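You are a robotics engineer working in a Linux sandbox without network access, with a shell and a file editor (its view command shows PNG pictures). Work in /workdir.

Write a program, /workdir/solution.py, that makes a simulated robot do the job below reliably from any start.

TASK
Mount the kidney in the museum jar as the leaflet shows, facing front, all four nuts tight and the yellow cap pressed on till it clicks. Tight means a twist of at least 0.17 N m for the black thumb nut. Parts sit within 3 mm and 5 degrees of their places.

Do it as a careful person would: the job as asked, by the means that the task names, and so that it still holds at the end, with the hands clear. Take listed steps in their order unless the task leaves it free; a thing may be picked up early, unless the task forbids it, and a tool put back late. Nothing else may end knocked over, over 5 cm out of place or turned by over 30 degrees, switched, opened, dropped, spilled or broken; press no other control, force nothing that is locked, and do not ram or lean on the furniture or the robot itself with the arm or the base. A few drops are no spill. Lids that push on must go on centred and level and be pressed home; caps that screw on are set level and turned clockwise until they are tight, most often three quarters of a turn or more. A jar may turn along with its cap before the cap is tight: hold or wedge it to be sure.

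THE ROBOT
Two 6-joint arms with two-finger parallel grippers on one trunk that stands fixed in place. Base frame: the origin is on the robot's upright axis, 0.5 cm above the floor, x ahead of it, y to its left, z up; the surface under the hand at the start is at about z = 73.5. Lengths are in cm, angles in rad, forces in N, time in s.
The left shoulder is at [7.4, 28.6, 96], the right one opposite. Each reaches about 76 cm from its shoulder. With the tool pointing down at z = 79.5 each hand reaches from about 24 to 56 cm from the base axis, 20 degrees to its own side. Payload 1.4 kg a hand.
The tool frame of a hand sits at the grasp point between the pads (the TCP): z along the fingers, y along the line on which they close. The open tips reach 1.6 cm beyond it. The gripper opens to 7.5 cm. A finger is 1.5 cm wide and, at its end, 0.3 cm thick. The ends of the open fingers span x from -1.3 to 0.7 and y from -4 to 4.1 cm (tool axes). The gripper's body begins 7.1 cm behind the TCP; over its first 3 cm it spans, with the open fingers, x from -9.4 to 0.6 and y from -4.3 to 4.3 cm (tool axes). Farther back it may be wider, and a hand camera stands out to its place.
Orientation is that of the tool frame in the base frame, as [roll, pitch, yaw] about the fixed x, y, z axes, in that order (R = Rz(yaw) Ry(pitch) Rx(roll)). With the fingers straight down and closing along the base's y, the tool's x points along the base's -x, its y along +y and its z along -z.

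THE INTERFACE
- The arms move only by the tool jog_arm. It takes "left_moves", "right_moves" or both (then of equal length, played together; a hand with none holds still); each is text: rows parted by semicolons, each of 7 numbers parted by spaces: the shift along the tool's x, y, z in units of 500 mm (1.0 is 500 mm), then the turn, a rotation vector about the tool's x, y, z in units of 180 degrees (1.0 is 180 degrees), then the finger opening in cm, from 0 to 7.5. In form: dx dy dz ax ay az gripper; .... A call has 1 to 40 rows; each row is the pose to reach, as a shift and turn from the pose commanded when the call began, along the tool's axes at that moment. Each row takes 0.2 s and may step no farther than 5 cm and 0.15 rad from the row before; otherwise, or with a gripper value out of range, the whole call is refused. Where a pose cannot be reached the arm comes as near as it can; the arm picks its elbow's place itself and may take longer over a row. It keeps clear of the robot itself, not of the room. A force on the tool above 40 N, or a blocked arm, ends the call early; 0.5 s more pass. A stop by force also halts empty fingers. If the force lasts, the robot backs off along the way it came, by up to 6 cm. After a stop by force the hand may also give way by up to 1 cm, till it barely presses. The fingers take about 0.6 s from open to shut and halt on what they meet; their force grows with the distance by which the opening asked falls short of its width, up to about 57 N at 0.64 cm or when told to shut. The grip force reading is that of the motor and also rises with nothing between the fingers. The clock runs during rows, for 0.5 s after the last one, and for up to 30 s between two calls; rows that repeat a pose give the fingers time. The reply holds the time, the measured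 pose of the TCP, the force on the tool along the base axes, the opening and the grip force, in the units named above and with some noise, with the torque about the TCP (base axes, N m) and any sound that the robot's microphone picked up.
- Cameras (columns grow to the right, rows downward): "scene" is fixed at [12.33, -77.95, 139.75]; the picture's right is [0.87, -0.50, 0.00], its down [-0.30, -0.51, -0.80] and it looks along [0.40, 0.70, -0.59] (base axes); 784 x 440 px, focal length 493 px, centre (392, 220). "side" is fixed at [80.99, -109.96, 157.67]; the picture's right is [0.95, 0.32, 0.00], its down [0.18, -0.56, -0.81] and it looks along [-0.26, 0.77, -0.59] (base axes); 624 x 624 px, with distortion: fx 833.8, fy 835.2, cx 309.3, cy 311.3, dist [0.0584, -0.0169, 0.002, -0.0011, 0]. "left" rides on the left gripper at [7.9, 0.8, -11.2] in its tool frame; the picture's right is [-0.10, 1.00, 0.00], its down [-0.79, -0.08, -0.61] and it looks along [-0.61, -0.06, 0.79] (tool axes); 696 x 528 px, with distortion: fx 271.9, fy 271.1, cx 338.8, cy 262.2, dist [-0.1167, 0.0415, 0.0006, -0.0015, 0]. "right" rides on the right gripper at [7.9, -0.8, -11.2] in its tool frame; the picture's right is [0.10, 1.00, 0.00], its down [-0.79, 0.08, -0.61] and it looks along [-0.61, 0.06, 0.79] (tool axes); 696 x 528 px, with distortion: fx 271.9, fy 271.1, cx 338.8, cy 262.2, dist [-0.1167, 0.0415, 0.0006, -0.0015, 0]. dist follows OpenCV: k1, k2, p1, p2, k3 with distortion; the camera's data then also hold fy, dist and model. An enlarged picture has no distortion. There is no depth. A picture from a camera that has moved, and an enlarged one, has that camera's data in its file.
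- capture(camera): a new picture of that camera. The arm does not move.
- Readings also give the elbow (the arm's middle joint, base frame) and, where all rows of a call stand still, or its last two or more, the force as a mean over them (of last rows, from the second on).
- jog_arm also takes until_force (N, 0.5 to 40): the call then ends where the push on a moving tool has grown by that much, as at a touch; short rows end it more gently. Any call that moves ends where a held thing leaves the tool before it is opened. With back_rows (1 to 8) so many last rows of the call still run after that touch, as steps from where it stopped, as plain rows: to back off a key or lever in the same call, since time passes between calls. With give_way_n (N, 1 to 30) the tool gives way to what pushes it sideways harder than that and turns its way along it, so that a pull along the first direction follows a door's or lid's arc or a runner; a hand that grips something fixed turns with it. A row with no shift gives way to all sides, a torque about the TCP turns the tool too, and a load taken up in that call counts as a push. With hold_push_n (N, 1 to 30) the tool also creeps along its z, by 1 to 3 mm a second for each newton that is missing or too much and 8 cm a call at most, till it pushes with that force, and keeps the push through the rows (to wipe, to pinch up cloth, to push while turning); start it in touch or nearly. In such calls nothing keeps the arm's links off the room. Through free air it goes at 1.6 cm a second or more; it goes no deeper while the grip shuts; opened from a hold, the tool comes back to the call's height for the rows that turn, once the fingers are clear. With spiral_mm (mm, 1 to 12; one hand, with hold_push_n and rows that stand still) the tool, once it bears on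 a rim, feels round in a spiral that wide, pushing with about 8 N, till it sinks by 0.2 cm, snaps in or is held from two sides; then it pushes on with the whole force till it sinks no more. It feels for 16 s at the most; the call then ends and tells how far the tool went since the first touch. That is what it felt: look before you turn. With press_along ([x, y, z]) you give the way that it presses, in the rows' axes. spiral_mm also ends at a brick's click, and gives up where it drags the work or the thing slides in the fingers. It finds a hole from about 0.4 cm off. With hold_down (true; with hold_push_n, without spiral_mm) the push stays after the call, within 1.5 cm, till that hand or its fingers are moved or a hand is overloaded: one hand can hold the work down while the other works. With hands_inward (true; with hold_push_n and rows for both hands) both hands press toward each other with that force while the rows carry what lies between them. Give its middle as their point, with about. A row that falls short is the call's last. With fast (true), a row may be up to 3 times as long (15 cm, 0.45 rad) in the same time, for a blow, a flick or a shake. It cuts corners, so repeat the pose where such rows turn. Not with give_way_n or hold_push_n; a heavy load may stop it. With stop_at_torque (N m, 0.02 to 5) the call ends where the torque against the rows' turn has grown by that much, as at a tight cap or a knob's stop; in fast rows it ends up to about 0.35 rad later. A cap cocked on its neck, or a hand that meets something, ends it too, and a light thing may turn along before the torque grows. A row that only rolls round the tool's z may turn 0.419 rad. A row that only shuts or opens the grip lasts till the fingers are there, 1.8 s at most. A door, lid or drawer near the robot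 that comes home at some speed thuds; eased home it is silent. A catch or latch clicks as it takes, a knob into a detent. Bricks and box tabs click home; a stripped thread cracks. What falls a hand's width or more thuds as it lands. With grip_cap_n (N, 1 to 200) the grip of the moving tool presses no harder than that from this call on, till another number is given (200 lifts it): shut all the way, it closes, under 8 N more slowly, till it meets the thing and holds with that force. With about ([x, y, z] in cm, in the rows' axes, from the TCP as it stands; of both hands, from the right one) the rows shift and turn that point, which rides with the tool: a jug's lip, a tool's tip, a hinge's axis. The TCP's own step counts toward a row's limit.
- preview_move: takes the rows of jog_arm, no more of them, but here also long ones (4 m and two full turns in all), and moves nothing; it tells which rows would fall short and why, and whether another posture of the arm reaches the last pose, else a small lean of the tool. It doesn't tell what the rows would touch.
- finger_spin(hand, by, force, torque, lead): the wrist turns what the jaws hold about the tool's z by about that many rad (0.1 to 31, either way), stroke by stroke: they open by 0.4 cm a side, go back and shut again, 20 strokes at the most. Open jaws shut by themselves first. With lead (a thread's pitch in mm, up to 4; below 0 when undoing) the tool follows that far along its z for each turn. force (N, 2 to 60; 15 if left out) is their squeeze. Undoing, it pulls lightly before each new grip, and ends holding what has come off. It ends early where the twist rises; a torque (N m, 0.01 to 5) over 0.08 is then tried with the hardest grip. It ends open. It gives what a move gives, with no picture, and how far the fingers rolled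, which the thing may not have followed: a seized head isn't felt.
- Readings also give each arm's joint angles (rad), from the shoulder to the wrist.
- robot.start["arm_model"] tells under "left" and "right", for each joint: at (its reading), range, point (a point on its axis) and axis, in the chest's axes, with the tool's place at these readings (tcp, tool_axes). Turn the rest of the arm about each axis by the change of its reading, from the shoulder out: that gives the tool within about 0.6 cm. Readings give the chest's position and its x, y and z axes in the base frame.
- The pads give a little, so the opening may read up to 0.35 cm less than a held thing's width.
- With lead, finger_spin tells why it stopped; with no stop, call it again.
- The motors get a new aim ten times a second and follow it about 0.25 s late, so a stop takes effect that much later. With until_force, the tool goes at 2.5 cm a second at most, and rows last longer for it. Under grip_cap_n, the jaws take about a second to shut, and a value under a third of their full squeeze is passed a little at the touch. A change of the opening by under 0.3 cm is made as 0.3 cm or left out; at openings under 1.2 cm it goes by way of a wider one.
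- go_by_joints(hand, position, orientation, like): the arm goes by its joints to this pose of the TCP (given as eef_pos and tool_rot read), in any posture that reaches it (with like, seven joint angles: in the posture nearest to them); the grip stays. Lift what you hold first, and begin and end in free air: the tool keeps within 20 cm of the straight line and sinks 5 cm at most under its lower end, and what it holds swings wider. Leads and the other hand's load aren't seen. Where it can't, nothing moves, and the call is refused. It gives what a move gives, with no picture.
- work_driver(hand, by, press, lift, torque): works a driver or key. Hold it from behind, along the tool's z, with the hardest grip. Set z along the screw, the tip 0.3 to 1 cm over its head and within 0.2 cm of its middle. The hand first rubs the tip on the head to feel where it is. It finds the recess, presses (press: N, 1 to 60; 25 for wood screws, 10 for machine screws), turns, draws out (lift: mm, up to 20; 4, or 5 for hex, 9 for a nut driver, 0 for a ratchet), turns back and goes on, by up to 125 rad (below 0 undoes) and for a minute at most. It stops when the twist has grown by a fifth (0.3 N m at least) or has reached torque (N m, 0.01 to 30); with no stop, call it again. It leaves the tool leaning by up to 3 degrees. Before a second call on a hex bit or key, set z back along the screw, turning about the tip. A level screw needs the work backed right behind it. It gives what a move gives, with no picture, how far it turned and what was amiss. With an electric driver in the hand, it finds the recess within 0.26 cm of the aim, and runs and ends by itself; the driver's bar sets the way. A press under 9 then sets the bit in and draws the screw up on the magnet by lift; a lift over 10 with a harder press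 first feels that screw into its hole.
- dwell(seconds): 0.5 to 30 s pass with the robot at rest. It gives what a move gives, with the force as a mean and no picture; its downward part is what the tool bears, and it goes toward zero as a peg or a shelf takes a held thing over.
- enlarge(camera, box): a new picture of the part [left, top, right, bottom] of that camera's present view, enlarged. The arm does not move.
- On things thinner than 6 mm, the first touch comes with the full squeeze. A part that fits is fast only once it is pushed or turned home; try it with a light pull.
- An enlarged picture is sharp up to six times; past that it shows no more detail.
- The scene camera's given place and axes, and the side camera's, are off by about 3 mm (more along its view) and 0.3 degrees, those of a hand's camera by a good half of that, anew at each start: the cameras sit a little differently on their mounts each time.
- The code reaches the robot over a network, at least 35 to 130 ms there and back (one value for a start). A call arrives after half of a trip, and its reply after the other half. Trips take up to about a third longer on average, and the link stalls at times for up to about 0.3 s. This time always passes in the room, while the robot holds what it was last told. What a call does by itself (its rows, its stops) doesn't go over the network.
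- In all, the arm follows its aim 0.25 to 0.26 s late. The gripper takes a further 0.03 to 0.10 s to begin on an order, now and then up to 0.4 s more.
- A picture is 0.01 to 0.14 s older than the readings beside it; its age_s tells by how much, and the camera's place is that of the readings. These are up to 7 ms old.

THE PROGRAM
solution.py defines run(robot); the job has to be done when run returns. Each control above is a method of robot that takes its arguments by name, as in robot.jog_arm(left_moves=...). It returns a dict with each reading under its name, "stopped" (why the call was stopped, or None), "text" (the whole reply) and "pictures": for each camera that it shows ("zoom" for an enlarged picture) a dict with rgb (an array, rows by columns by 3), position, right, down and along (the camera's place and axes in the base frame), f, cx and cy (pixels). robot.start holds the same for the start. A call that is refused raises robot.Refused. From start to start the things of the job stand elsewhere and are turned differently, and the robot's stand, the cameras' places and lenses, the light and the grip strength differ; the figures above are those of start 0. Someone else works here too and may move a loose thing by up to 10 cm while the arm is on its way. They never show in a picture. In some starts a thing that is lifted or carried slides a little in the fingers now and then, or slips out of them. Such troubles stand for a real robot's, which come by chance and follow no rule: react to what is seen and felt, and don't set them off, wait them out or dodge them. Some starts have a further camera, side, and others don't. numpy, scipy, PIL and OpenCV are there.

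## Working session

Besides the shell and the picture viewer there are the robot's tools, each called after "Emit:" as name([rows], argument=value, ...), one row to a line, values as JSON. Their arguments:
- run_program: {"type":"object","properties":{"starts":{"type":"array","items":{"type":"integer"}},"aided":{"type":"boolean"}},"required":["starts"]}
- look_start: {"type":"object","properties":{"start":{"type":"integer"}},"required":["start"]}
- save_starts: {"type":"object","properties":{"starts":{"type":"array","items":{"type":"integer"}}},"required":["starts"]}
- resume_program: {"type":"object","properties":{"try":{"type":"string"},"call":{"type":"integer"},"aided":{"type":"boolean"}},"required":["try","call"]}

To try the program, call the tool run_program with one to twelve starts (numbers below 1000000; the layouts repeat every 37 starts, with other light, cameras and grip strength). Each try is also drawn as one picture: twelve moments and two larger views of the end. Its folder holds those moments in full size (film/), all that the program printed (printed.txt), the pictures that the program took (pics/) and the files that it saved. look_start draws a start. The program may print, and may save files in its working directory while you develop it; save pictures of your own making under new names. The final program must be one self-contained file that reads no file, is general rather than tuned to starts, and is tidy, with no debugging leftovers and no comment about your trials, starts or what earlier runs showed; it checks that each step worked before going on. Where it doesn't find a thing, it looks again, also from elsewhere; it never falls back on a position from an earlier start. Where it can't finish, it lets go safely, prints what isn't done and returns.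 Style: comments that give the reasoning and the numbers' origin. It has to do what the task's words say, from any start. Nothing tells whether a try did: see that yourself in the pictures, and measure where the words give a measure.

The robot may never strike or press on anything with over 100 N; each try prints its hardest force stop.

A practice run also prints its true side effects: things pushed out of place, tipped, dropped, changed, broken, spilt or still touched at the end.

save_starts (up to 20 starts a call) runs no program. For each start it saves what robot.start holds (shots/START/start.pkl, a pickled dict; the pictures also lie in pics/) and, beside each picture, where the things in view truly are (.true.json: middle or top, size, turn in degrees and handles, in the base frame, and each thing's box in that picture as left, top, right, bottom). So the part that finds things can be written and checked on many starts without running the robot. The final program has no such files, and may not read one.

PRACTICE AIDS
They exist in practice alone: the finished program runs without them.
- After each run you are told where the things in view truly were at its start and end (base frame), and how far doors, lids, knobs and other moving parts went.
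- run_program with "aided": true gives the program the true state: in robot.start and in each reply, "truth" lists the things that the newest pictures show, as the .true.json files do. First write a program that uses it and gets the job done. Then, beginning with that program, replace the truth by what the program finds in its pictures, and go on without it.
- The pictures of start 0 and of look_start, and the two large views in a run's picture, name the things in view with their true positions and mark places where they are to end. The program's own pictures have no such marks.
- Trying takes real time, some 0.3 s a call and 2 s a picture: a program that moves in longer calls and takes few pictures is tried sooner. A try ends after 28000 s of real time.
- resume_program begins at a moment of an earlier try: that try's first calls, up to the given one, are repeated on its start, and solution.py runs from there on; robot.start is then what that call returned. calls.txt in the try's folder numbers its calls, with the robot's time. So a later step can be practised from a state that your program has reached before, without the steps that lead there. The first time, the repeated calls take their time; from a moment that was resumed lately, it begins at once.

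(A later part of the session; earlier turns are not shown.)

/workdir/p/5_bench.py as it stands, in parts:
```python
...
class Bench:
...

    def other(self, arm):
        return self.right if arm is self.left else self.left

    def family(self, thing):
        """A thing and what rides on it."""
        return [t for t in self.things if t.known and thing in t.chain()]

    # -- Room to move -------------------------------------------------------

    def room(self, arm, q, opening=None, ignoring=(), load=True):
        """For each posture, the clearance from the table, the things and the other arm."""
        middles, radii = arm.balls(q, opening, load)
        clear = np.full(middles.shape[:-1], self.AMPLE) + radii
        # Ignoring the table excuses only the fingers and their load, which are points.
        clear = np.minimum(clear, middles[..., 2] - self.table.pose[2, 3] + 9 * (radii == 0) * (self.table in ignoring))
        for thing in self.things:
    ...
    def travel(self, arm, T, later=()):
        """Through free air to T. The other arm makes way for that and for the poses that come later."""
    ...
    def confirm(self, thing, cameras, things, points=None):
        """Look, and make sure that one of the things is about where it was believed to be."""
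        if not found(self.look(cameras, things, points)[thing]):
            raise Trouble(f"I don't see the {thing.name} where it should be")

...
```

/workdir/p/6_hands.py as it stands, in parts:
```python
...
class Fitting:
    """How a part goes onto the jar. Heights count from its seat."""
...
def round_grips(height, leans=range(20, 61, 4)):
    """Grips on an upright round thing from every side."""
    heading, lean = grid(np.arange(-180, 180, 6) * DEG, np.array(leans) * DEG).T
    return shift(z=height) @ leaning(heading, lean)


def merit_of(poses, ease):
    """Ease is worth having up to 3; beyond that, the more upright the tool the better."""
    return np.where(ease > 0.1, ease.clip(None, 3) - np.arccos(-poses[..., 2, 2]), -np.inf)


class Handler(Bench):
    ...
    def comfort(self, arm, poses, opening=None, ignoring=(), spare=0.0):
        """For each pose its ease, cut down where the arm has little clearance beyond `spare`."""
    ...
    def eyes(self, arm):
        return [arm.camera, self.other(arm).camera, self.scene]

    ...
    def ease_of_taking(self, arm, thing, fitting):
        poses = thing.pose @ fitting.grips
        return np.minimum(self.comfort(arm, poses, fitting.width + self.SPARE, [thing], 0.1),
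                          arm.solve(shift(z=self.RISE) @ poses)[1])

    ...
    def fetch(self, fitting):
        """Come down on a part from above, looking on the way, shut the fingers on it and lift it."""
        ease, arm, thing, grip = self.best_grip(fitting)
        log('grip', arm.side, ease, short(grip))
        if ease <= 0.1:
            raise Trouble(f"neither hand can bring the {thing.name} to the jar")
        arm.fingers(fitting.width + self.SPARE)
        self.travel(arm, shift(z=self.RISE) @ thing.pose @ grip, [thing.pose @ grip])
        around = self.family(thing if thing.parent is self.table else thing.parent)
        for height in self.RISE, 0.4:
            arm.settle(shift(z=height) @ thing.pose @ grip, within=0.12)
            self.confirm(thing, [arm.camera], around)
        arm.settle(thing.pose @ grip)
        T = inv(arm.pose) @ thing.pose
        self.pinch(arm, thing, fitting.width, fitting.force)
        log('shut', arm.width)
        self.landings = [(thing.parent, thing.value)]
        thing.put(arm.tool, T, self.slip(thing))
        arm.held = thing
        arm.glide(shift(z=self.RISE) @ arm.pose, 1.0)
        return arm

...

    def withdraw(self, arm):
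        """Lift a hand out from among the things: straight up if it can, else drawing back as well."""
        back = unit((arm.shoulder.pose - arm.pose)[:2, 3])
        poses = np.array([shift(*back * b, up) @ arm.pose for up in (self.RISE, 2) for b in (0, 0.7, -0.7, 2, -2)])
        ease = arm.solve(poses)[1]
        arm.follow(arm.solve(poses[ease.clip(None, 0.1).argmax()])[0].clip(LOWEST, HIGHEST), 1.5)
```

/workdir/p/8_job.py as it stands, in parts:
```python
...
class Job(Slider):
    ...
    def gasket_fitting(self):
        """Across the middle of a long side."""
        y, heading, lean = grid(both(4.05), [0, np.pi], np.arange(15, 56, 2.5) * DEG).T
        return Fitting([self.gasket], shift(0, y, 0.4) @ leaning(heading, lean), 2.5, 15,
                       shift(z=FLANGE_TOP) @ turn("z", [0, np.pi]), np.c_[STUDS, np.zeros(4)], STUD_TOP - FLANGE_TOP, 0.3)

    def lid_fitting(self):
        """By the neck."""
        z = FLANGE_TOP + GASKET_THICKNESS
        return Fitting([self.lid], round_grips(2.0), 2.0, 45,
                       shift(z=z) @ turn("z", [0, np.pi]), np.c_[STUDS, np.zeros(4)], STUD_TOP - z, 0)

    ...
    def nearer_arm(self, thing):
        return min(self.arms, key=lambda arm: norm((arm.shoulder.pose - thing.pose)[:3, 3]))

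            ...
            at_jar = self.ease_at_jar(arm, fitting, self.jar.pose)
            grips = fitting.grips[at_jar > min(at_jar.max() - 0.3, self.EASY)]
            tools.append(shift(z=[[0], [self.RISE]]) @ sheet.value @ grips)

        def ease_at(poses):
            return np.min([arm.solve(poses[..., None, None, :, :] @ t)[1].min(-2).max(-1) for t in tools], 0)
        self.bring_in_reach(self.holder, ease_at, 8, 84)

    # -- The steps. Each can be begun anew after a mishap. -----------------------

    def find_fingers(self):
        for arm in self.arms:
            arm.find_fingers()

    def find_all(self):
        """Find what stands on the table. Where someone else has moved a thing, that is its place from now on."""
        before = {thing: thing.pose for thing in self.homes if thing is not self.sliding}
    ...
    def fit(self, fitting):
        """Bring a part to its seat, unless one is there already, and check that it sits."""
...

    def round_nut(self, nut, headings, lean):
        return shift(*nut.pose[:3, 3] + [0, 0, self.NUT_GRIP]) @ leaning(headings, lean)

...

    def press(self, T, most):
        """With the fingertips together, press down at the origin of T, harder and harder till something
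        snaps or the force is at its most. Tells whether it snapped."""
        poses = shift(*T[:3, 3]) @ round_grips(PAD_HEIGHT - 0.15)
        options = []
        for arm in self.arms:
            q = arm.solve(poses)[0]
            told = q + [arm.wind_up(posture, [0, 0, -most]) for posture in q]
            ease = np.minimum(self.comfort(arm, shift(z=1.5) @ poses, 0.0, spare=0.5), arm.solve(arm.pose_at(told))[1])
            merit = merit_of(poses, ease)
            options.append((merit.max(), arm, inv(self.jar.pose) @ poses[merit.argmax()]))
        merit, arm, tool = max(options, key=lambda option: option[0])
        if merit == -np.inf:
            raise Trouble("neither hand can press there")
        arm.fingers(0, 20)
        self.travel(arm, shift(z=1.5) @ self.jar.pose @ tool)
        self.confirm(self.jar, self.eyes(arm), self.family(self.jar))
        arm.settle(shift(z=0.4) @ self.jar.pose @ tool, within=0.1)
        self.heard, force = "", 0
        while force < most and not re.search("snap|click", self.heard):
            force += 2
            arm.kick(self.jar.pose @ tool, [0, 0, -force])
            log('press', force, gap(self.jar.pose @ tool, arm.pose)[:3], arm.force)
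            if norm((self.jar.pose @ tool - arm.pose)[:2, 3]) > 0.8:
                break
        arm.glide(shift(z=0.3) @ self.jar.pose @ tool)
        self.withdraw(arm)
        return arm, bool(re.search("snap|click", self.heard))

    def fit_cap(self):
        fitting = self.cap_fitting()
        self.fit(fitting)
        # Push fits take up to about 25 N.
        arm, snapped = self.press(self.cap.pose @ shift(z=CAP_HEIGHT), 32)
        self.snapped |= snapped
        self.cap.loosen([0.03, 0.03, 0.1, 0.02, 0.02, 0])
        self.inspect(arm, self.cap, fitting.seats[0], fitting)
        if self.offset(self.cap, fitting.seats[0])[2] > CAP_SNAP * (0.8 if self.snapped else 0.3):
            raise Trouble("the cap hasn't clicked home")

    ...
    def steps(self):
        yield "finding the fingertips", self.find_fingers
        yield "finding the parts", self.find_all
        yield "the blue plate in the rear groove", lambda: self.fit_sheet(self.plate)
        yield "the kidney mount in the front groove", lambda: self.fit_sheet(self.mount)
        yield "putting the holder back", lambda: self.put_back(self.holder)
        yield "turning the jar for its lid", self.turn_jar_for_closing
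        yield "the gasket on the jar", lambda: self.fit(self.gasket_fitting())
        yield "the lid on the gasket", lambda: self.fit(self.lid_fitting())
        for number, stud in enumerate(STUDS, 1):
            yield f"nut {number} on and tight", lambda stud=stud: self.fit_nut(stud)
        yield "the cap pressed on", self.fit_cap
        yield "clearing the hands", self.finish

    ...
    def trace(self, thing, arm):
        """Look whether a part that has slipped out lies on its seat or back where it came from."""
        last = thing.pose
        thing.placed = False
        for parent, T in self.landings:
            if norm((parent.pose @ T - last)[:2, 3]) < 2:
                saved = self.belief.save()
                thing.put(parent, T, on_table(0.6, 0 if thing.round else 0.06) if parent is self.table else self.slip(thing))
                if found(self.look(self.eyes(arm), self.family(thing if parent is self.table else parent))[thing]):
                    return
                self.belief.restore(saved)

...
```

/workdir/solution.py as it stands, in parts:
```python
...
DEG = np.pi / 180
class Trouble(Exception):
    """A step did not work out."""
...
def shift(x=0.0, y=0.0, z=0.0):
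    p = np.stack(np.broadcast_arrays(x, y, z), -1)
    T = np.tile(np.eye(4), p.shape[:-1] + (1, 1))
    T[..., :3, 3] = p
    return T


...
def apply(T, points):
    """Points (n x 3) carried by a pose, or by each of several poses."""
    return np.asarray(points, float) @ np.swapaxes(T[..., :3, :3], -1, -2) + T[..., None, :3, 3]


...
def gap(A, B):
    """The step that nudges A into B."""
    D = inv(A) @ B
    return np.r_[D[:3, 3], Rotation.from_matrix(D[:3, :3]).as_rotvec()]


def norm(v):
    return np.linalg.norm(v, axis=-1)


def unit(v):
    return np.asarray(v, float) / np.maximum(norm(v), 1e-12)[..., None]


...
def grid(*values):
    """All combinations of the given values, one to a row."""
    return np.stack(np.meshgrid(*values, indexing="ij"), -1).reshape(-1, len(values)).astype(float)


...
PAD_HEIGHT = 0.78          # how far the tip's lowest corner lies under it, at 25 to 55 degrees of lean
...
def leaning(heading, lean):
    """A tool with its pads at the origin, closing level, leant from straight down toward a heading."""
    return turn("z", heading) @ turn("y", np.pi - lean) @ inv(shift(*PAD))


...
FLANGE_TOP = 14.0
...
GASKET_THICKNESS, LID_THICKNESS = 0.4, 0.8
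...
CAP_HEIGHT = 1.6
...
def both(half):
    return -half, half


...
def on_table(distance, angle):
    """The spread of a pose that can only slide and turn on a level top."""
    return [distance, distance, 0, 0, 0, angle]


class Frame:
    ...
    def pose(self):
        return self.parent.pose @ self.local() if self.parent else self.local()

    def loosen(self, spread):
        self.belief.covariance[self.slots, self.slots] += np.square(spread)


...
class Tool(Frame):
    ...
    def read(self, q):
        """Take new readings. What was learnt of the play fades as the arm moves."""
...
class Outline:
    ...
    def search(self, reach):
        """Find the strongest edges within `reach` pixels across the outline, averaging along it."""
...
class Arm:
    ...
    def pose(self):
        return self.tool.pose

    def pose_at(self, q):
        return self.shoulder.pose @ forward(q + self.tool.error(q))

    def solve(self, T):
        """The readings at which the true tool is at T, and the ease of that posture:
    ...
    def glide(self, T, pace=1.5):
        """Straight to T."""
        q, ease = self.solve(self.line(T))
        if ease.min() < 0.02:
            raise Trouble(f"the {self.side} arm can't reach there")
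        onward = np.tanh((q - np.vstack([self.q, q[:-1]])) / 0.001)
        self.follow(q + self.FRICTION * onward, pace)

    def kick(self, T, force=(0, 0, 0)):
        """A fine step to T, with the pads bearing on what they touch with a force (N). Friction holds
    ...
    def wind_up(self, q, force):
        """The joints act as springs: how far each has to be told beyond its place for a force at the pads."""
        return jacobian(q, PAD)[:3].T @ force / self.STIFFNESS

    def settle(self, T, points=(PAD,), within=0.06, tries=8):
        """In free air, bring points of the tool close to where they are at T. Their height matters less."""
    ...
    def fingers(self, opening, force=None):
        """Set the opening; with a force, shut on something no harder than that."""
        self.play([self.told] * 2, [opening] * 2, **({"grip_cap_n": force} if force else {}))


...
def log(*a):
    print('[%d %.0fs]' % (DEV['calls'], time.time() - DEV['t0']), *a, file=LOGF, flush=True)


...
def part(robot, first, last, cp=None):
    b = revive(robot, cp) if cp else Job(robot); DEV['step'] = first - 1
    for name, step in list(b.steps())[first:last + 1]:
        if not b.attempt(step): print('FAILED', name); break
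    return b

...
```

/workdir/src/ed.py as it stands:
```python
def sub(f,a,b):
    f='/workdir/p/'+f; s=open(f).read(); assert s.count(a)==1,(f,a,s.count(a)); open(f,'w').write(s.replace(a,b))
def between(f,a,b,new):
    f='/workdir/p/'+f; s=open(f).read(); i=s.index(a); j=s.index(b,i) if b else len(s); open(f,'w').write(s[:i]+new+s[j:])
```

```bash
cd /workdir && python3 - <<'E'
exec(open('src/ed.py').read())
sub('6_hands.py','''    """Ease is worth having up to 3; beyond that, the more upright the tool the better."""
    return np.where(ease > 0.1, ease.clip(None, 3) - np.arccos(-poses[..., 2, 2]), -np.inf)
''','''    """Ease is worth having up to 3; beyond that, the more upright and the nearer the middle the better."""
    return np.where(ease > 0.1, ease.clip(None, 3) - np.arccos(-grips[:, 2, 2]) - 0.15 * norm(grips[:, :2, 3]), -np.inf)
''')
sub('6_hands.py','def merit_of(poses, ease):','def merit_of(grips, ease):')
sub('6_hands.py','''    def withdraw(self, arm):''','''    def point_at(self, thing, spot, force):
        """Bring a hand's shut fingertips just over a spot on a thing, such that they can press
        down there with a force. Returns the arm, and the pose at which it touches."""
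        grips, options = round_grips(PAD_HEIGHT - 0.15), []
        poses = shift(*apply(thing.pose, [spot])[0]) @ grips
        for arm in self.arms:
            q = arm.solve(poses)[0]
            told = q + [arm.wind_up(posture, [0, 0, -force]) for posture in q]
            ease = np.min([self.comfort(arm, shift(z=1.5) @ poses, 0.0, spare=0.5), arm.solve(arm.pose_at(told))[1],
                           self.comfort(arm, poses, 0.0, self.things)], 0)
            merit = merit_of(grips, ease)
            options.append((merit.max(), arm, grips[merit.argmax()]))
        merit, arm, grip = max(options, key=lambda option: option[0])
        if merit == -np.inf:
            raise Trouble(f"neither hand can press on the {thing.name}")
        arm.fingers(0, 20)
        self.travel(arm, shift(*apply(thing.pose, [spot])[0] + [0, 0, 1.5]) @ grip)
        self.confirm(thing, self.eyes(arm), self.group(thing))
        tool = shift(*apply(thing.pose, [spot])[0]) @ grip
        arm.settle(shift(z=0.5) @ tool, within=0.1)
        return arm, tool

    def withdraw(self, arm):''')
sub('5_bench.py','''    # -- Room to move''','''    def group(self, thing):
        """The family of what stands on the table and bears a thing."""
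        return self.family(thing if thing.parent is self.table else thing.parent)

    # -- Room to move''')
sub('6_hands.py','''        around = self.family(thing if thing.parent is self.table else thing.parent)
''','')
sub('6_hands.py','self.confirm(thing, [arm.camera], around)','self.confirm(thing, [arm.camera], self.group(thing))')
sub('8_job.py','self.family(thing if parent is self.table else parent))[thing]','self.group(thing))[thing]')
between('8_job.py','    def press(self, T, most):','    def fit_cap(self):','''    def press(self, thing, spot, most):
        """Press down on a spot, harder and harder till something snaps or the force is at its most.
        Returns the arm, and whether it snapped."""
        arm, tool = self.point_at(thing, spot, most)
        self.heard, force = "", 0
        while force < most and not re.search("snap|click", self.heard) and norm((tool - arm.pose)[:2, 3]) < 0.8:
            force += 2
            arm.kick(tool, [0, 0, -force])
            log('press', force, gap(tool, arm.pose)[:3], arm.force)
        arm.glide(shift(z=0.3) @ tool)
        self.withdraw(arm)
        return arm, bool(re.search("snap|click", self.heard))

''')
sub('8_job.py','self.press(self.cap.pose @ shift(z=CAP_HEIGHT), 32)','self.press(self.cap, (0, 0, CAP_HEIGHT), 32)')
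sub('8_job.py','''    def round_nut(self''','''    def fit_lid(self):
        for _ in range(2):
            arm = self.nearer_arm(self.lid)
            if self.lid.parent is self.table and self.ease_of_taking(arm, self.lid, self.lid_fitting()).max() < 1.2:
                self.draw_lid(np.r_[unit((arm.shoulder.pose - self.lid.pose)[:2, 3]), 0])
        self.fit(self.lid_fitting())

    def round_nut(self''')
sub('8_job.py','''    # -- The steps.''','''    def draw_lid(self, inward):
        """Where the lid's neck lies too far out, draw it 3 cm nearer with the fingertips on its glass."""
        spot = 3.8 * inward @ self.lid.pose[:3, :3] + [0, 0, LID_THICKNESS]
        arm, tool = self.point_at(self.lid, spot, 7)
        arm.kick(tool, [0, 0, -3])
        for way in np.linspace(0, 3, 7):
            arm.kick(shift(*way * inward) @ tool, 5 * inward * (way > 0) - [0, 0, 7])
            log('draw', way, (arm.pose - tool)[:3, 3], arm.force)
        self.lid.value = shift(*(arm.pose - tool)[:2, 3] / 2) @ self.lid.value
        self.lid.loosen(on_table(1, 0.08))
        self.withdraw(arm)
        self.confirm(self.lid, self.eyes(arm), [self.lid])

    # -- The steps.''')
sub('8_job.py','lambda: self.fit(self.lid_fitting())','self.fit_lid')
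between('8_job.py','        """Across the middle of a long side."""','                       shift(z=FLANGE_TOP) @ turn','''        """Across the middle of a long side. On its rest the fingertips can reach past it."""
        y, heading, lean = grid(both(4.05), [0, np.pi], np.arange(15, 56, 2.5) * DEG).T
        z = max(GASKET_THICKNESS, PAD_HEIGHT - (self.gasket.pose - self.table.pose)[2, 3])
        return Fitting([self.gasket], shift(0, y, z) @ leaning(heading, lean), 2.5, 15,
''')
E
cat > t1.py <<'E'
def run(robot):
    part(robot,0,7)
E
./mk t1.py; python3 -m pyflakes solution.py 2>/dev/null | head
```

```text
(no output)
```

Emit:
run_program(starts=[0,5,8,9,10,28])

```text
start 0: the program ran to its end; ended at 221 s after 226 calls; force stops 0; side effects: none; picture: runs/036_start0/film.png
truly, at the start (base frame, cm): blue backing plate middle [73.2, 9.0, 79.9], turned -118.0 degrees; kidney mount middle [67.0, 12.3, 79.9], turned -118.0 degrees; red fibre gasket middle [43.6, 21.0, 75.1], turned -111.0 degrees; clear jar lid middle [54.9, -39.5, 74.9], turned 77.0 degrees; black thumb nut middle [39.3, -16.7, 74.2], turned 158.0 degrees; black thumb nut middle [35.1, -21.5, 74.2], turned 26.0 degrees; black thumb nut middle [45.5, -19.0, 74.2], turned -27.0 degrees; black thumb nut middle [44.5, -24.4, 74.2], turned 146.0 degrees; yellow filler cap middle [35.7, -38.6, 74.3], turned -18.0 degrees; museum jar middle [50.3, -6.7, 81.8], turned -96.0 degrees; gasket rest middle [43.6, 21.0, 74.2], turned -111.0 degrees
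truly, at the end (base frame, cm): blue backing plate middle [73.9, 7.8, 79.9], turned -121.0 degrees; kidney mount middle [67.8, 11.5, 79.8], turned -121.0 degrees; red fibre gasket middle [43.6, 21.0, 75.1], turned -111.0 degrees; clear jar lid middle [54.9, -39.5, 74.9], turned 77.0 degrees; black thumb nut middle [39.3, -16.7, 74.2], turned 158.0 degrees; black thumb nut middle [35.1, -21.5, 74.2], turned 26.0 degrees; black thumb nut middle [45.5, -19.0, 74.2], turned -27.0 degrees; black thumb nut middle [44.5, -24.4, 74.2], turned 146.0 degrees; yellow filler cap middle [35.7, -38.6, 74.3], turned -18.0 degrees; gasket rest middle [43.6, 21.0, 74.2], turned -111.0 degrees; museum jar middle [50.3, -6.7, 81.8], turned -96.0 degrees
Mishap: the fingers shut to 0.00 cm on the holder
Mishap: neither hand can bring the blue plate to the jar
Mishap: neither hand can bring the blue plate to the jar
Mishap: neither hand can bring the blue plate to the jar
Mishap: neither hand can bring the blue plate to the jar
FAILED the blue plate in the rear groove

start 5: the program ran to its end; ended at 574 s after 524 calls; force stops 0; side effects: jar lid is still touched; picture: runs/036_start5/film.png
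truly, at the start (base frame, cm): blue backing plate middle [52.6, 28.0, 79.5], turned -52.0 degrees; kidney mount middle [47.0, 23.7, 79.5], turned -52.0 degrees; red fibre gasket middle [34.2, 19.4, 74.7], turned -72.0 degrees; clear jar lid middle [78.5, -15.4, 74.5], turned -133.0 degrees; black thumb nut middle [48.7, -4.5, 73.8], turned 68.0 degrees; black thumb nut middle [52.4, -25.2, 73.8], turned 125.0 degrees; black thumb nut middle [65.1, -8.8, 73.8], turned -33.0 degrees; black thumb nut middle [50.7, -19.2, 73.8], turned 12.0 degrees; yellow filler cap middle [57.9, -23.8, 73.9], turned -110.0 degrees; gasket rest middle [34.2, 19.4, 73.8], turned -72.0 degrees; plate holder middle [49.7, 25.8, 74.8], turned -52.0 degrees; museum jar middle [57.1, 3.3, 81.5], turned -60.0 degrees
truly, at the end (base frame, cm): blue backing plate middle [58.8, 4.3, 80.9], turned -60.0 degrees; kidney mount middle [56.5, 3.0, 80.9], turned -60.0 degrees; red fibre gasket middle [57.2, 3.3, 87.3], turned -60.0 degrees; clear jar lid middle [78.4, -15.4, 74.5], turned -133.0 degrees; black thumb nut middle [48.7, -4.5, 73.8], turned 68.0 degrees; black thumb nut middle [52.4, -25.2, 73.8], turned 125.0 degrees; black thumb nut middle [65.1, -8.8, 73.8], turned -33.0 degrees; black thumb nut middle [50.7, -19.2, 73.8], turned 12.0 degrees; yellow filler cap middle [57.9, -23.8, 73.9], turned -110.0 degrees; museum jar middle [57.1, 3.3, 81.5], turned -60.0 degrees; leaflet middle [94.0, 8.8, 86.4], turned -56.0 degrees; molar tooth middle [92.0, -44.9, 76.4], turned -60.0 degrees; canine tooth middle [97.7, -41.6, 77.0], turned -60.0 degrees; gasket rest middle [34.2, 19.4, 73.8], turned -72.0 degrees; incisor tooth middle [95.0, -49.9, 76.7], turned -60.0 degrees; molar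 tooth middle [100.7, -46.6, 76.4], turned -60.0 degrees
Mishap: neither hand can bring the lid to the jar
Mishap: row 1 steps farther than a row can; nothing moved
Mishap: row 1 steps farther than a row can; nothing moved
Mishap: row 1 steps farther than a row can; nothing moved
Mishap: row 1 steps farther than a row can; nothing moved
FAILED the lid on the gasket

start 8: the program ran to its end; ended at 382 s after 412 calls; force stops 0; side effects: none; picture: runs/036_start8/film.png
truly, at the start (base frame, cm): blue backing plate middle [78.3, 15.1, 80.2], turned -123.0 degrees; kidney mount middle [72.4, 18.9, 80.2], turned -123.0 degrees; red fibre gasket middle [53.7, 22.7, 75.4], turned -71.0 degrees; clear jar lid middle [66.0, -27.1, 75.3], turned 146.0 degrees; black thumb nut middle [47.2, -15.0, 74.5], turned 40.0 degrees; black thumb nut middle [45.0, -22.9, 74.5], turned -2.0 degrees; black thumb nut middle [50.8, -21.3, 74.5], turned -1.0 degrees; black thumb nut middle [46.1, -27.2, 74.5], turned -1.0 degrees; yellow filler cap middle [51.2, -47.4, 74.6], turned -131.0 degrees; gasket rest middle [53.7, 22.7, 74.5], turned -71.0 degrees
truly, at the end (base frame, cm): blue backing plate middle [60.8, -3.5, 81.6], turned -88.0 degrees; kidney mount middle [71.1, 14.8, 80.2], turned -54.0 degrees; red fibre gasket middle [53.7, 22.7, 75.4], turned -71.0 degrees; clear jar lid middle [66.0, -27.1, 75.3], turned 146.0 degrees; black thumb nut middle [47.2, -15.0, 74.5], turned 40.0 degrees; black thumb nut middle [45.0, -22.9, 74.5], turned -2.0 degrees; black thumb nut middle [50.8, -21.3, 74.5], turned -1.0 degrees; black thumb nut middle [46.1, -27.2, 74.5], turned -1.0 degrees; yellow filler cap middle [51.2, -47.4, 74.6], turned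 -131.0 degrees; plate holder middle [73.9, 16.9, 75.5], turned -54.0 degrees; gasket rest middle [53.7, 22.7, 74.5], turned -71.0 degrees; museum jar middle [58.9, -3.7, 82.2], turned -88.0 degrees; leaflet middle [97.9, -14.1, 87.1], turned -90.0 degrees
Mishap: I don't see the kidney mount where it should be
Mishap: I don't see the kidney mount where it should be
Mishap: I don't see the kidney mount where it should be
Mishap: I don't see the kidney mount where it should be
Mishap: I don't see the kidney mount where it should be
FAILED the kidney mount in the front groove

start 9: the program ran to its end; ended at 1303 s after 1324 calls; force stops 0; side effects: jar backing is still touched; picture: runs/036_start9/film.png
truly, at the start (base frame, cm): blue backing plate middle [66.2, 25.8, 79.9], turned -106.0 degrees; kidney mount middle [59.4, 27.8, 79.8], turned -106.0 degrees; red fibre gasket middle [45.4, 21.9, 75.1], turned -89.0 degrees; clear jar lid middle [72.2, -23.7, 74.9], turned -25.0 degrees; black thumb nut middle [47.0, -9.6, 74.2], turned -18.0 degrees; black thumb nut middle [45.9, -20.4, 74.2], turned 8.0 degrees; black thumb nut middle [47.8, -4.3, 74.2], turned -2.0 degrees; black thumb nut middle [54.5, -22.4, 74.2], turned 39.0 degrees; yellow filler cap middle [51.4, -36.2, 74.3], turned 114.0 degrees; gasket rest middle [45.4, 21.9, 74.2], turned -89.0 degrees; museum jar middle [59.9, 2.2, 81.8], turned -88.0 degrees; plate holder middle [62.7, 26.8, 75.2], turned -106.0 degrees
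truly, at the end (base frame, cm): blue backing plate middle [61.8, 2.3, 93.3], turned -88.0 degrees; kidney mount middle [59.6, 23.7, 79.8], turned -55.0 degrees; red fibre gasket middle [45.4, 21.9, 75.1], turned -89.0 degrees; clear jar lid middle [72.2, -23.7, 74.9], turned -25.0 degrees; black thumb nut middle [47.0, -9.6, 74.2], turned -18.0 degrees; black thumb nut middle [45.9, -20.4, 74.2], turned 8.0 degrees; black thumb nut middle [47.8, -4.3, 74.2], turned -2.0 degrees; black thumb nut middle [54.5, -22.4, 74.2], turned 39.0 degrees; yellow filler cap middle [51.4, -36.2, 74.3], turned 114.0 degrees; museum jar middle [59.9, 2.2, 81.8], turned -88.0 degrees; plate holder middle [62.6, 25.5, 75.2], turned -55.0 degrees; gasket rest middle [45.4, 21.9, 74.2], turned -89.0 degrees
Mishap: the blue plate won't go down
Mishap: the blue plate won't go down
Mishap: the blue plate won't go down
Mishap: the blue plate won't go down
Mishap: the blue plate won't go down
FAILED the blue plate in the rear groove

start 10: the program ran to its end; ended at 394 s after 312 calls; force stops 0; side effects: none; picture: runs/036_start10/film.png
truly, at the start (base frame, cm): blue backing plate middle [70.3, 21.1, 79.4], turned -73.0 degrees; kidney mount middle [63.6, 19.0, 79.4], turned -73.0 degrees; red fibre gasket middle [38.1, 22.7, 74.6], turned -81.0 degrees; clear jar lid middle [54.9, -21.2, 74.5], turned -77.0 degrees; black thumb nut middle [37.0, -16.3, 73.7], turned 81.0 degrees; black thumb nut middle [42.1, -9.0, 73.7], turned 19.0 degrees; black thumb nut middle [36.9, -3.7, 73.7], turned 60.0 degrees; black thumb nut middle [43.8, -15.5, 73.7], turned 7.0 degrees; yellow filler cap middle [38.9, -29.3, 73.8], turned -84.0 degrees; museum jar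 middle [52.3, 1.3, 81.4], turned -92.0 degrees; gasket rest middle [38.1, 22.7, 73.7], turned -81.0 degrees
truly, at the end (base frame, cm): blue backing plate middle [54.2, 1.2, 80.8], turned -92.0 degrees; kidney mount middle [51.6, 1.3, 80.8], turned -92.0 degrees; red fibre gasket middle [52.2, 1.3, 87.2], turned -92.0 degrees; clear jar lid middle [52.2, 1.3, 88.9], turned -92.0 degrees; black thumb nut middle [37.0, -16.3, 73.7], turned 81.0 degrees; black thumb nut middle [42.1, -9.0, 73.7], turned 19.0 degrees; black thumb nut middle [36.9, -3.7, 73.7], turned 60.0 degrees; black thumb nut middle [43.8, -15.5, 73.7], turned 7.0 degrees; yellow filler cap middle [38.9, -29.3, 73.8], turned -84.0 degrees; museum jar middle [52.3, 1.3, 81.4], turned -92.0 degrees; plate holder middle [66.4, 19.9, 74.7], turned -61.0 degrees; gasket rest middle [38.1, 22.7, 73.7], turned -81.0 degrees; leaflet middle [75.3, -21.6, 86.3], turned -90.0 degrees

start 28: the program ran to its end; ended at 373 s after 408 calls; force stops 0; side effects: none; picture: runs/036_start28/film.png
truly, at the start (base frame, cm): blue backing plate middle [72.7, 16.9, 81.4], turned -111.0 degrees; kidney mount middle [66.1, 19.4, 81.3], turned -111.0 degrees; red fibre gasket middle [52.0, 20.8, 76.6], turned -127.0 degrees; clear jar lid middle [56.4, -26.4, 76.4], turned 66.0 degrees; black thumb nut middle [38.4, -12.0, 75.7], turned 18.0 degrees; black thumb nut middle [31.8, -13.3, 75.7], turned -23.0 degrees; black thumb nut middle [34.0, -7.0, 75.7], turned -9.0 degrees; black thumb nut middle [38.7, -18.0, 75.7], turned 2.0 degrees; yellow filler cap middle [38.7, -29.7, 75.8], turned -11.0 degrees; museum jar middle [52.5, -1.6, 83.3], turned -98.0 degrees; gasket rest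 middle [52.0, 20.8, 75.7], turned -127.0 degrees
truly, at the end (base frame, cm): blue backing plate middle [54.5, -1.9, 82.8], turned -98.0 degrees; kidney mount middle [65.7, 13.5, 81.3], turned -65.0 degrees; red fibre gasket middle [52.0, 20.8, 76.6], turned -127.0 degrees; clear jar lid middle [56.4, -26.4, 76.4], turned 66.0 degrees; black thumb nut middle [38.4, -12.0, 75.7], turned 18.0 degrees; black thumb nut middle [31.8, -13.3, 75.7], turned -23.0 degrees; black thumb nut middle [34.0, -7.0, 75.7], turned -9.0 degrees; black thumb nut middle [38.7, -18.0, 75.7], turned 2.0 degrees; yellow filler cap middle [38.7, -29.7, 75.8], turned -11.0 degrees; plate holder middle [68.9, 15.0, 76.7], turned -65.0 degrees; gasket rest middle [52.0, 20.8, 75.7], turned -127.0 degrees; museum jar middle [52.5, -1.6, 83.3], turned -98.0 degrees
Mishap: I don't see the kidney mount where it should be
Mishap: I don't see the kidney mount where it should be
Mishap: I don't see the kidney mount where it should be
Mishap: I don't see the kidney mount where it should be
Mishap: I don't see the kidney mount where it should be
FAILED the kidney mount in the front groove
```

```bash
cd /workdir; ./L 036.0 'STEP 2' 'guess' 130 | head -9; echo; ./L 036.5 'STEP 7' 'guess' 150 | head -42; echo;  ./L 036.8 'STEP 2' 'guess|slide|rub|lower' 130 | head -34; echo; ./L 036.28 'STEP 3' 'guess' 130 | head -6
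```

```text
[43 84s] ===== STEP 2 the blue plate in the rear groove clock 40.7
[43 87s] plan holder -24.564125525799057 1.8408378132783705 (array([-2., 0., 48.]), 'left', '(-5.33 -4.08 3.22 | 180.0 49.0 -114.7
[48 95s] o010 0.4s l:0.80/-/0.76 holder (69.85 10.53 0.00 | 0.0 -0.0 -117.4) d0.35; blue p (-0.03 3.62 0.78 | 0.1 0.0 -0.1) d0.00;
[51 98s] o011 0.8s l:0.82/-/0.59 holder (69.86 10.50 0.00 | 0.0 -0.0 -117.4) d0.03; blue p (-0.03 3.62 0.78 | 0.1 0.0 -0.1) d0.00;
[58 105s] o012 0.7s l:0.80/-/0.53 holder (69.85 10.52 0.00 | 0.0 -0.0 -117.4) d0.02; blue p (-0.03 3.62 0.78 | 0.1 0.0 -0.1) d0.00
[66 112s] o013 0.7s l:0.77/-/0.56 holder (69.83 10.54 0.00 | 0.0 -0.0 -117.4) d0.03; blue p (-0.02 3.62 0.78 | 0.1 0.0 -0.1) d0.00
[72 118s] TROUBLE the fingers shut to 0.00 cm on the holder
[80 126s] o014 0.5s l:0.96 r:0.98 s:0.98 gasket (43.44 20.78 1.40 | 0.0 0.0 -111.2) d0.01
[84 134s] o015 5.0s l:0.86/0.91/0.54 r:0.83/0.87/0.08 s:0.85/0.89/0.50 holder (70.57 9.53 0.00 | 0.0 -0.0 -121.2) d1.25; blue p (-

[241 380s] ===== STEP 7 the lid on the gasket clock 303.4
[247 388s] o027 0.4s r:0.82 l:0.65 s:0.82 lid (78.16 -15.27 -0.00 | 0.0 0.0 -133.1) d0.11
[250 391s] draw 0.0 [-0.14 -0.01 -0.26] [0.7 0.5 6.7]
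[251 393s] draw 0.5 [-1.7 -0.38 -0.57] [-8.2 -1.6 10.1]
[252 394s] draw 1.0 [-2.05 -0.48 -0.5 ] [-1.3 -0.7 10.3]
[253 394s] draw 1.5 [-2.53 -0.53 -0.49] [0.2 0. 9.8]
[254 396s] draw 2.0 [-2.85 -0.57 -0.52] [ 3.1 0.4 10.3]
[255 397s] draw 2.5 [-3.37 -0.56 -0.47] [2.5 1.3 9.5]
[256 398s] draw 3.0 [-3.73 -0.7 -0.51] [ 2. 0.9 11.5]
[261 403s] o028 0.6s r:0.83 l:0.65 s:0.81 lid (78.14 -15.29 0.00 | 0.0 0.0 -133.1) d1.87
[267 407s] o029 0.5s r:0.76 l:0.68 s:0.81 lid (78.14 -15.30 0.00 | 0.0 0.0 -133.1) d0.01
[276 413s] draw 0.0 [-0.27 0.02 -0.24] [-2.3 -0.8 7.5]
[277 414s] draw 0.5 [-1.62 -0.39 -0.4 ] [5.9 1. 6.9]
[278 415s] draw 1.0 [-2.04 -0.47 -0.45] [1.6 0.5 9.1]
[279 416s] draw 1.5 [-2.36 -0.47 -0.48] [2.8 0.5 9.2]
[280 417s] draw 2.0 [-2.94 -0.58 -0.51] [ 0.9 -0.7 10.9]
[281 418s] draw 2.5 [-3.39 -0.42 -0.57] [-0.9 0.4 10. ]
[282 419s] draw 3.0 [-3.93 -0.72 -0.45] [5.7 2. 7.3]
[287 424s] o030 0.4s r:0.79 l:0.65 s:0.81 lid (78.11 -15.31 0.00 | 0.0 0.0 -133.1) d1.96
[287 424s] grip left -31.166034979373265 (0.39 0.00 2.92 | 180.0 20.0 0.0)
[287 424s] TROUBLE neither hand can bring the lid to the jar
[294 431s] o031 0.8s l:0.91 r:0.92 s:0.87 holder (49.17 25.72 -0.00 | -0.0 0.0 -52.0) d0.05
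[298 440s] o032 6.4s l:0.78/0.88/0.52/0.96 r:0.85/0.62/0.87/0.97 s:0.76/0.65/0.69/0.96 jar (56.69 3.33 -0.00 | -0.0 0.0 -59.4) d0.03; blue p (0.05 1.9
[302 445s] o033 0.3s l:0.71 r:0.86 s:0.87 lid (78.13 -15.29 0.00 | 0.0 0.0 -133.1) d0.01
[306 447s] o034 0.2s l:0.95 r:0.95 s:0.91 cap (57.66 -23.73 0.00 | 0.0 0.0 180.0) d0.02
[310 450s] o035 0.2s l:0.66 r:0.90 s:0.91 nut (64.73 -8.75 0.00 | -0.0 0.0 -180.0) d0.01
[314 452s] o036 0.2s l:0.96 r:0.88 s:0.95 nut (48.36 -4.50 -0.00 | -0.0 0.0 180.0) d0.00
[318 455s] o037 0.3s l:0.92 r:0.91 s:0.92 nut (50.37 -19.18 -0.00 | -0.0 0.0 -180.0) d0.01
[322 457s] o038 0.2s l:0.93 r:0.92 s:0.90 nut (52.10 -25.18 -0.00 | -0.0 0.0 180.0) d0.01
[328 463s] o039 0.3s r:0.87 l:0.66 s:0.82 lid (78.12 -15.28 0.00 | 0.0 0.0 -133.1) d0.01
[336 468s] draw 0.0 [-0.31 -0.06 -0.15] [4.1 0.7 5.7]
[337 469s] draw 0.5 [-1.26 -0.2 -0.39] [-1.4 -1. 10.5]
[338 470s] draw 1.0 [-2. -0.41 -0.48] [-2. -0.1 11. ]
[339 471s] draw 1.5 [-2.47 -0.49 -0.55] [-5.5 -1.5 11. ]
[340 472s] draw 2.0 [-2.95 -0.49 -0.54] [-2.7 0.6 10.9]
[341 474s] draw 2.5 [-3.47 -0.55 -0.39] [6.4 1. 7.1]
[342 475s] draw 3.0 [-3.84 -0.84 -0.56] [-2.3 -0.3 10.1]
[347 480s] o040 0.5s r:0.80 l:0.60 s:0.82 lid (78.09 -15.30 0.00 | 0.0 0.0 -133.0) d1.94
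[353 484s] o041 0.4s r:0.81 l:0.61 s:0.80 lid (78.09 -15.30 0.00 | 0.0 0.0 -133.0) d0.00
[370 499s] o042 0.5s l:0.92 r:0.92 s:0.87 holder (49.15 25.74 -0.00 | -0.0 0.0 -52.0) d0.01
[374 508s] o043 6.4s l:0.78/0.86/0.57/0.97 r:0.85/0.64/0.87/0.97 s:0.75/0.63/0.70/0.96 jar (56.65 3.33 0.00 | -0.0 0.0 -59.4) d0.01; blue p (0.05 1.98
[378 512s] o044 0.3s l:0.75 r:0.86 s:0.87 lid (78.08 -15.30 0.00 | 0.0 0.0 -133.0) d0.01

[44 85s] ===== STEP 2 the blue plate in the rear groove clock 41.8
[44 87s] plan holder -36.64173521794828 1.6213574754726285 (array([-6., 4., 24.]), 'left', '(5.59 -2.93 3.22 | 180.0 49.0 -41.0)')
[49 95s] o010 0.3s l:0.88/0.87/0.84 holder (74.87 17.18 -0.00 | 0.0 0.0 -122.7) d0.20; blue p (-0.01 3.63 0.78 | 0.2 -0.0 0.1) d0.
[52 98s] o011 0.6s l:0.84/0.78/0.77 holder (74.87 17.17 -0.00 | 0.0 0.0 -122.7) d0.01; blue p (-0.01 3.63 0.78 | 0.2 -0.0 0.1) d0.
[59 103s] o012 0.3s l:0.85/0.90/0.89 holder (74.87 17.17 -0.00 | 0.0 0.0 -122.7) d0.01; blue p (-0.01 3.63 0.78 | 0.2 -0.0 0.1) d0
[63 106s] o013 0.3s l:0.77/0.77/0.88 holder (74.88 17.21 -0.00 | 0.0 0.0 -122.7) d0.04; blue p (-0.01 3.63 0.78 | 0.2 -0.0 0.1) d0
[83 125s] o014 0.5s s:0.78/0.96/0.71 l:0.82/0.83/0.90 holder (68.63 21.15 -0.00 | 0.0 0.0 -98.2) d0.16; blue p (-0.01 3.62 0.78 | 
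[89 130s] o015 0.5s l:0.84/0.85/0.89 s:0.77/0.97/0.73 holder (68.61 21.12 -0.00 | 0.0 0.0 -98.3) d0.04; blue p (-0.00 3.62 0.78 | 
[89 130s] plan holder -23.125630741544878 1.6213574754726285 (array([ 4.46, -3.94, 43.65]), 'left', '(-5.59 -2.93 3.22 | -180.0 49
[94 136s] o016 0.3s l:0.83/0.97/0.87 holder (68.60 21.11 -0.00 | 0.0 0.0 -98.3) d0.01; blue p (-0.00 3.62 0.78 | 0.1 -0.0 0.1) d0.
[97 138s] o017 0.2s l:0.83/0.97/0.87 holder (68.61 21.12 -0.00 | 0.0 0.0 -98.3) d0.01; blue p (-0.00 3.62 0.78 | 0.1 -0.0 0.1) d0.
[100 141s] o018 0.3s l:0.81/0.96/0.89 holder (68.62 21.13 -0.00 | 0.0 0.0 -98.3) d0.02; blue p (0.00 3.61 0.78 | 0.1 -0.0 0.1) d0.
[103 143s] o019 0.3s l:0.78/0.96/0.89 holder (68.62 21.15 -0.00 | 0.0 -0.0 -98.3) d0.01; blue p (0.00 3.61 0.78 | 0.1 -0.0 0.1) d0
[124 168s] o020 4.8s s:0.88/0.88/0.92 r:0.59/0.56/0.44 l:0.59/0.97/0.86 holder (73.50 16.98 0.00 | 0.0 -0.0 -53.8) d0.71; blue p (
[131 179s] o021 3.0s l:0.71/0.96/0.85 r:0.62/0.53/0.55 s:0.87/0.88/0.85 holder (73.52 16.99 0.00 | 0.0 -0.0 -53.9) d0.02; blue p (
[131 179s] plan holder 1.6318525396434054 1.6213574754726285 False
[131 179s] grip left 2.711367471288282 (-5.30 0.00 10.86 | 180.0 81.0 180.0)
[140 188s] o022 0.6s l:0.76/0.98/0.68 holder (73.51 16.98 0.00 | 0.0 -0.0 -53.9) d0.01; blue p (0.00 3.61 0.78 | 0.0 -0.0 0.1) d0.
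[144 192s] o023 0.7s l:0.75/0.81/0.55 holder (73.52 16.98 0.00 | 0.0 -0.0 -53.9) d0.01; blue p (0.00 3.61 0.78 | 0.0 -0.0 0.0) d0.
[150 196s] shut 0.42
[161 214s] o024 1.0s l:0.75/0.71 r:0.96/0.75 s:0.94/0.86 blue p (10.06 0.04 6.67 | -179.0 -81.5 179.1) d0.25; jar (58.38 -3.56 0.0
[161 214s] inspect [-0.13 -0.13 12.63 -0.29 0.53 0.11] doubt 0.019
[166 220s] o025 1.2s l:0.78/0.73 r:0.96/0.76 s:0.94/0.85 blue p (10.08 0.04 6.68 | -179.4 -81.4 179.5) d0.03; jar (58.38 -3.55 0.0
[166 220s] inspect [ 0.04 0.09 12.07 0.05 0.08 -0.01] doubt 0.015
[195 250s] o026 0.7s l:0.78/0.76 r:0.96/0.73 s:0.94/0.85 blue p (10.11 0.06 6.64 | -179.7 -81.5 180.0) d0.05; jar (58.38 -3.54 -0.
[195 250s] inspect [-0.03 0.09 12.05 0.03 0.2 0.04] doubt 0.016
[217 282s] o027 10.3s l:0.80/0.81 r:0.56/0.83 s:0.87/0.74 blue p (-0.10 1.95 2.17 | 0.0 0.3 0.6) d0.10; jar (58.27 -3.48 -0.00 | 0
[217 282s] inspect [-0.1 -0.01 -0.03 0. 0.34 0.56] doubt 0.025
[217 282s] ===== STEP 3 the kidney mount in the front groove clock 227.6
[217 282s] grip left 3.2509170757314454 (-4.29 0.00 10.91 | 180.0 78.0 180.0)
[225 290s] o028 0.3s l:0.58/0.28 holder (73.45 17.02 0.00 | 0.0 -0.0 -54.0) d0.02; kidney (0.01 -2.38 0.78 | 2.0 -0.0 0.1) d0.00
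[225 290s] TROUBLE I don't see the kidney mount where it should be
[232 297s] o029 0.5s l:0.92 r:0.93 s:0.96 gasket (53.21 22.79 1.40 | 0.0 -0.0 -71.6) d0.05
[236 301s] o030 0.6s l:0.88/0.65 r:0.77/0.66 s:0.87/0.81 holder (73.42 16.93 0.00 | 0.0 -0.0 -53.8) d0.04; kidney (0.01 -2.38 0.78

[177 216s] ===== STEP 3 the kidney mount in the front groove clock 177.6
[177 216s] grip left 1.189447487831174 (-4.30 0.00 10.86 | 180.0 81.0 180.0)
[186 223s] o023 0.3s l:0.72/0.67 holder (69.12 15.28 -0.05 | 0.0 0.0 -65.4) d0.07; kidney (-0.00 -2.42 0.78 | 1.4 -0.0 0.0) d0.00
[192 227s] o024 0.5s l:0.81/0.52 holder (69.14 15.29 -0.05 | 0.0 -0.0 -65.4) d0.02; kidney (-0.00 -2.42 0.78 | 1.4 -0.0 0.0) d0.00
[192 227s] TROUBLE I don't see the kidney mount where it should be
[200 236s] o025 0.4s l:0.97 r:0.98 s:0.97 gasket (52.19 21.10 1.40 | 0.0 0.0 -126.8) d0.01
```

```bash
cd /workdir && ./L 036.9 'grip' 'guess' 150 | head -50
```

```text
[86 124s] grip left 1.8583284790504129 (-5.30 0.00 10.86 | 180.0 81.0 180.0)
[91 130s] o016 0.5s l:0.83/0.90/0.45 holder (62.44 25.78 -0.00 | -0.0 -0.0 -54.6) d0.03; blue p (0.00 3.60 0.78 | -0.1 0.0 0.1) d0.00; kidney (0.00 -2
[95 133s] o017 0.6s l:0.78/0.80/0.40 holder (62.44 25.78 -0.00 | -0.0 -0.0 -54.6) d0.01; blue p (0.00 3.60 0.78 | -0.1 0.0 0.0) d0.00; kidney (0.00 -2
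[98 136s] shut 0.4
[110 152s] o018 0.7s l:0.84/0.75 r:0.93/0.71 s:0.95/0.89 blue p (9.95 0.04 6.87 | -179.1 -81.1 179.2) d0.09; jar (59.68 2.42 0.00 | 0.0 0.0 -87.6) d0.
[110 152s] inspect [-0.19 -0.14 12.6 -0.18 0.19 0.13] doubt 0.019
[117 159s] o019 0.7s l:0.84/0.77 r:0.94/0.71 s:0.95/0.87 blue p (9.95 0.04 6.85 | -178.9 -81.0 179.0) d0.03; jar (59.68 2.41 0.00 | 0.0 0.0 -87.6) d0.
[117 159s] inspect [-0.12 0.01 11.98 -0.23 0.05 0.2 ] doubt 0.015
[120 162s] lower 11.45 [-0.07 0.01 10.92 -0.28 0.19 0.41]
[121 163s] lower 11.10 [-0.2 -0.01 10.71 -0.18 0.25 -0.02]
[122 164s] lower 10.75 [-0.05 -0.15 9.93 -0.59 0.26 0.19]
[123 165s] lower 10.40 [-0.03 -0.07 9.82 -0.36 0.06 0.15]
[124 166s] lower 9.20 [-0.06 -0.01 8.77 -0.12 0.09 0.08]
[125 167s] lower 8.00 [-0.04 -0.12 7.61 -0.36 0.1 0.08]
[126 168s] lower 6.80 [-0.06 0.07 6.88 0.1 0.06 0.08]
[127 169s] lower 5.60 [ 0.15 0.02 6.98 0.38 -0.58 -0.14]
[128 171s] rub [-0. -0. 7. 0.55 -0.16 -0.1 ]
[129 172s] rub [-0.04 -0.05 6.94 -0. 0.1 0.05]
[130 173s] rub [ 0. 0.04 6.93 -0.05 -0.04 0.18]
[131 174s] rub [ 0.01 0.05 6.94 0.09 -0.07 0.16]
[132 175s] rub [ 0.01 0.06 6.97 0.19 -0.08 0.16]
[145 189s] o020 1.3s l:0.84/0.74 r:0.93/0.72 s:0.94/0.88 blue p (9.94 0.03 6.85 | -178.8 -81.1 178.8) d0.02; jar (59.67 2.41 0.00 | -0.0 0.0 -87.6) d0
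[145 189s] inspect [ 0.02 -0.06 11.52 -0.39 0.07 0.17] doubt 0.016
[151 196s] o021 1.0s l:0.86/0.78 r:0.94/0.72 s:0.94/0.87 blue p (9.95 0.03 6.86 | -178.7 -81.1 178.8) d0.02; jar (59.67 2.41 0.00 | -0.0 -0.0 -87.6) d
[151 196s] inspect [ 0.01 -0.07 12.11 0.09 0.06 -0.09] doubt 0.015
[154 199s] lower 11.45 [-0.03 -0.11 11.49 -0.19 0.08 -0.08]
[155 200s] lower 11.10 [-0.06 -0.16 11.25 -0.29 0.1 -0.06]
[156 201s] lower 10.75 [ 0.1 -0.2 10.82 -0.24 0.08 -0.23]
[157 202s] lower 10.40 [-0.11 -0.07 10.36 -0.17 0.08 -0. ]
[158 203s] lower 9.20 [-0.03 -0.16 9.12 -0.26 0.14 -0.07]
[159 204s] lower 8.00 [-0.04 -0.08 8.32 -0.11 0.11 -0.05]
[160 205s] rub [ 0.05 -0.14 8.05 -0.54 0.25 -0. ]
[161 205s] lower 6.80 [ 0.06 -0.1 6.92 -0.19 -0.14 -0.13]
[162 207s] lower 5.60 [ 0.07 0.06 6.91 0.26 -0.26 -0.08]
[163 208s] rub [-0.16 -0.11 6.87 0.25 0.35 0.06]
[164 209s] rub [ 0.03 -0.1 6.87 -0.2 0.16 0.09]
[165 210s] rub [-0.24 -0. 6.86 -0.24 0.16 0.13]
[166 211s] rub [ 0.04 -0.09 6.81 -0.46 0.35 0.29]
[172 217s] o022 0.7s l:0.86/0.77 r:0.95/0.73 s:0.95/0.88 blue p (9.95 0.03 6.87 | -178.6 -81.1 178.7) d0.01; jar (59.66 2.41 0.00 | -0.0 -0.0 -87.6) d
[172 217s] inspect [-0.02 -0.05 12. -0.09 0.26 0.05] doubt 0.016
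[177 222s] lower 11.45 [ 0.05 0.04 11.75 0.19 -0.02 -0.07]
[178 223s] rub [-0.14 -0.17 11.65 -0.49 0.27 0.17]
[179 224s] lower 11.10 [-0.01 -0.04 11.36 0.02 -0.06 -0.15]
[180 225s] rub [-0.1 -0.11 11.21 -0.48 0.26 0.04]
[181 226s] lower 10.75 [ 0.03 -0.02 10.77 -0.02 -0.12 -0.15]
[182 226s] lower 10.40 [ 0.04 -0.04 10.31 -0.25 -0.02 0.16]
[183 227s] lower 9.20 [ 0.05 0.03 9.23 0.03 -0.13 0.1 ]
[184 228s] lower 8.00 [ 0.07 -0.03 8.2 -0.24 -0.02 0.07]
[185 229s] lower 6.80 [-0. -0.03 7. -0.17 -0.1 -0.05]
[186 231s] lower 5.60 [ 0.03 0.13 7.05 -0.28 -0.32 0.19]
```

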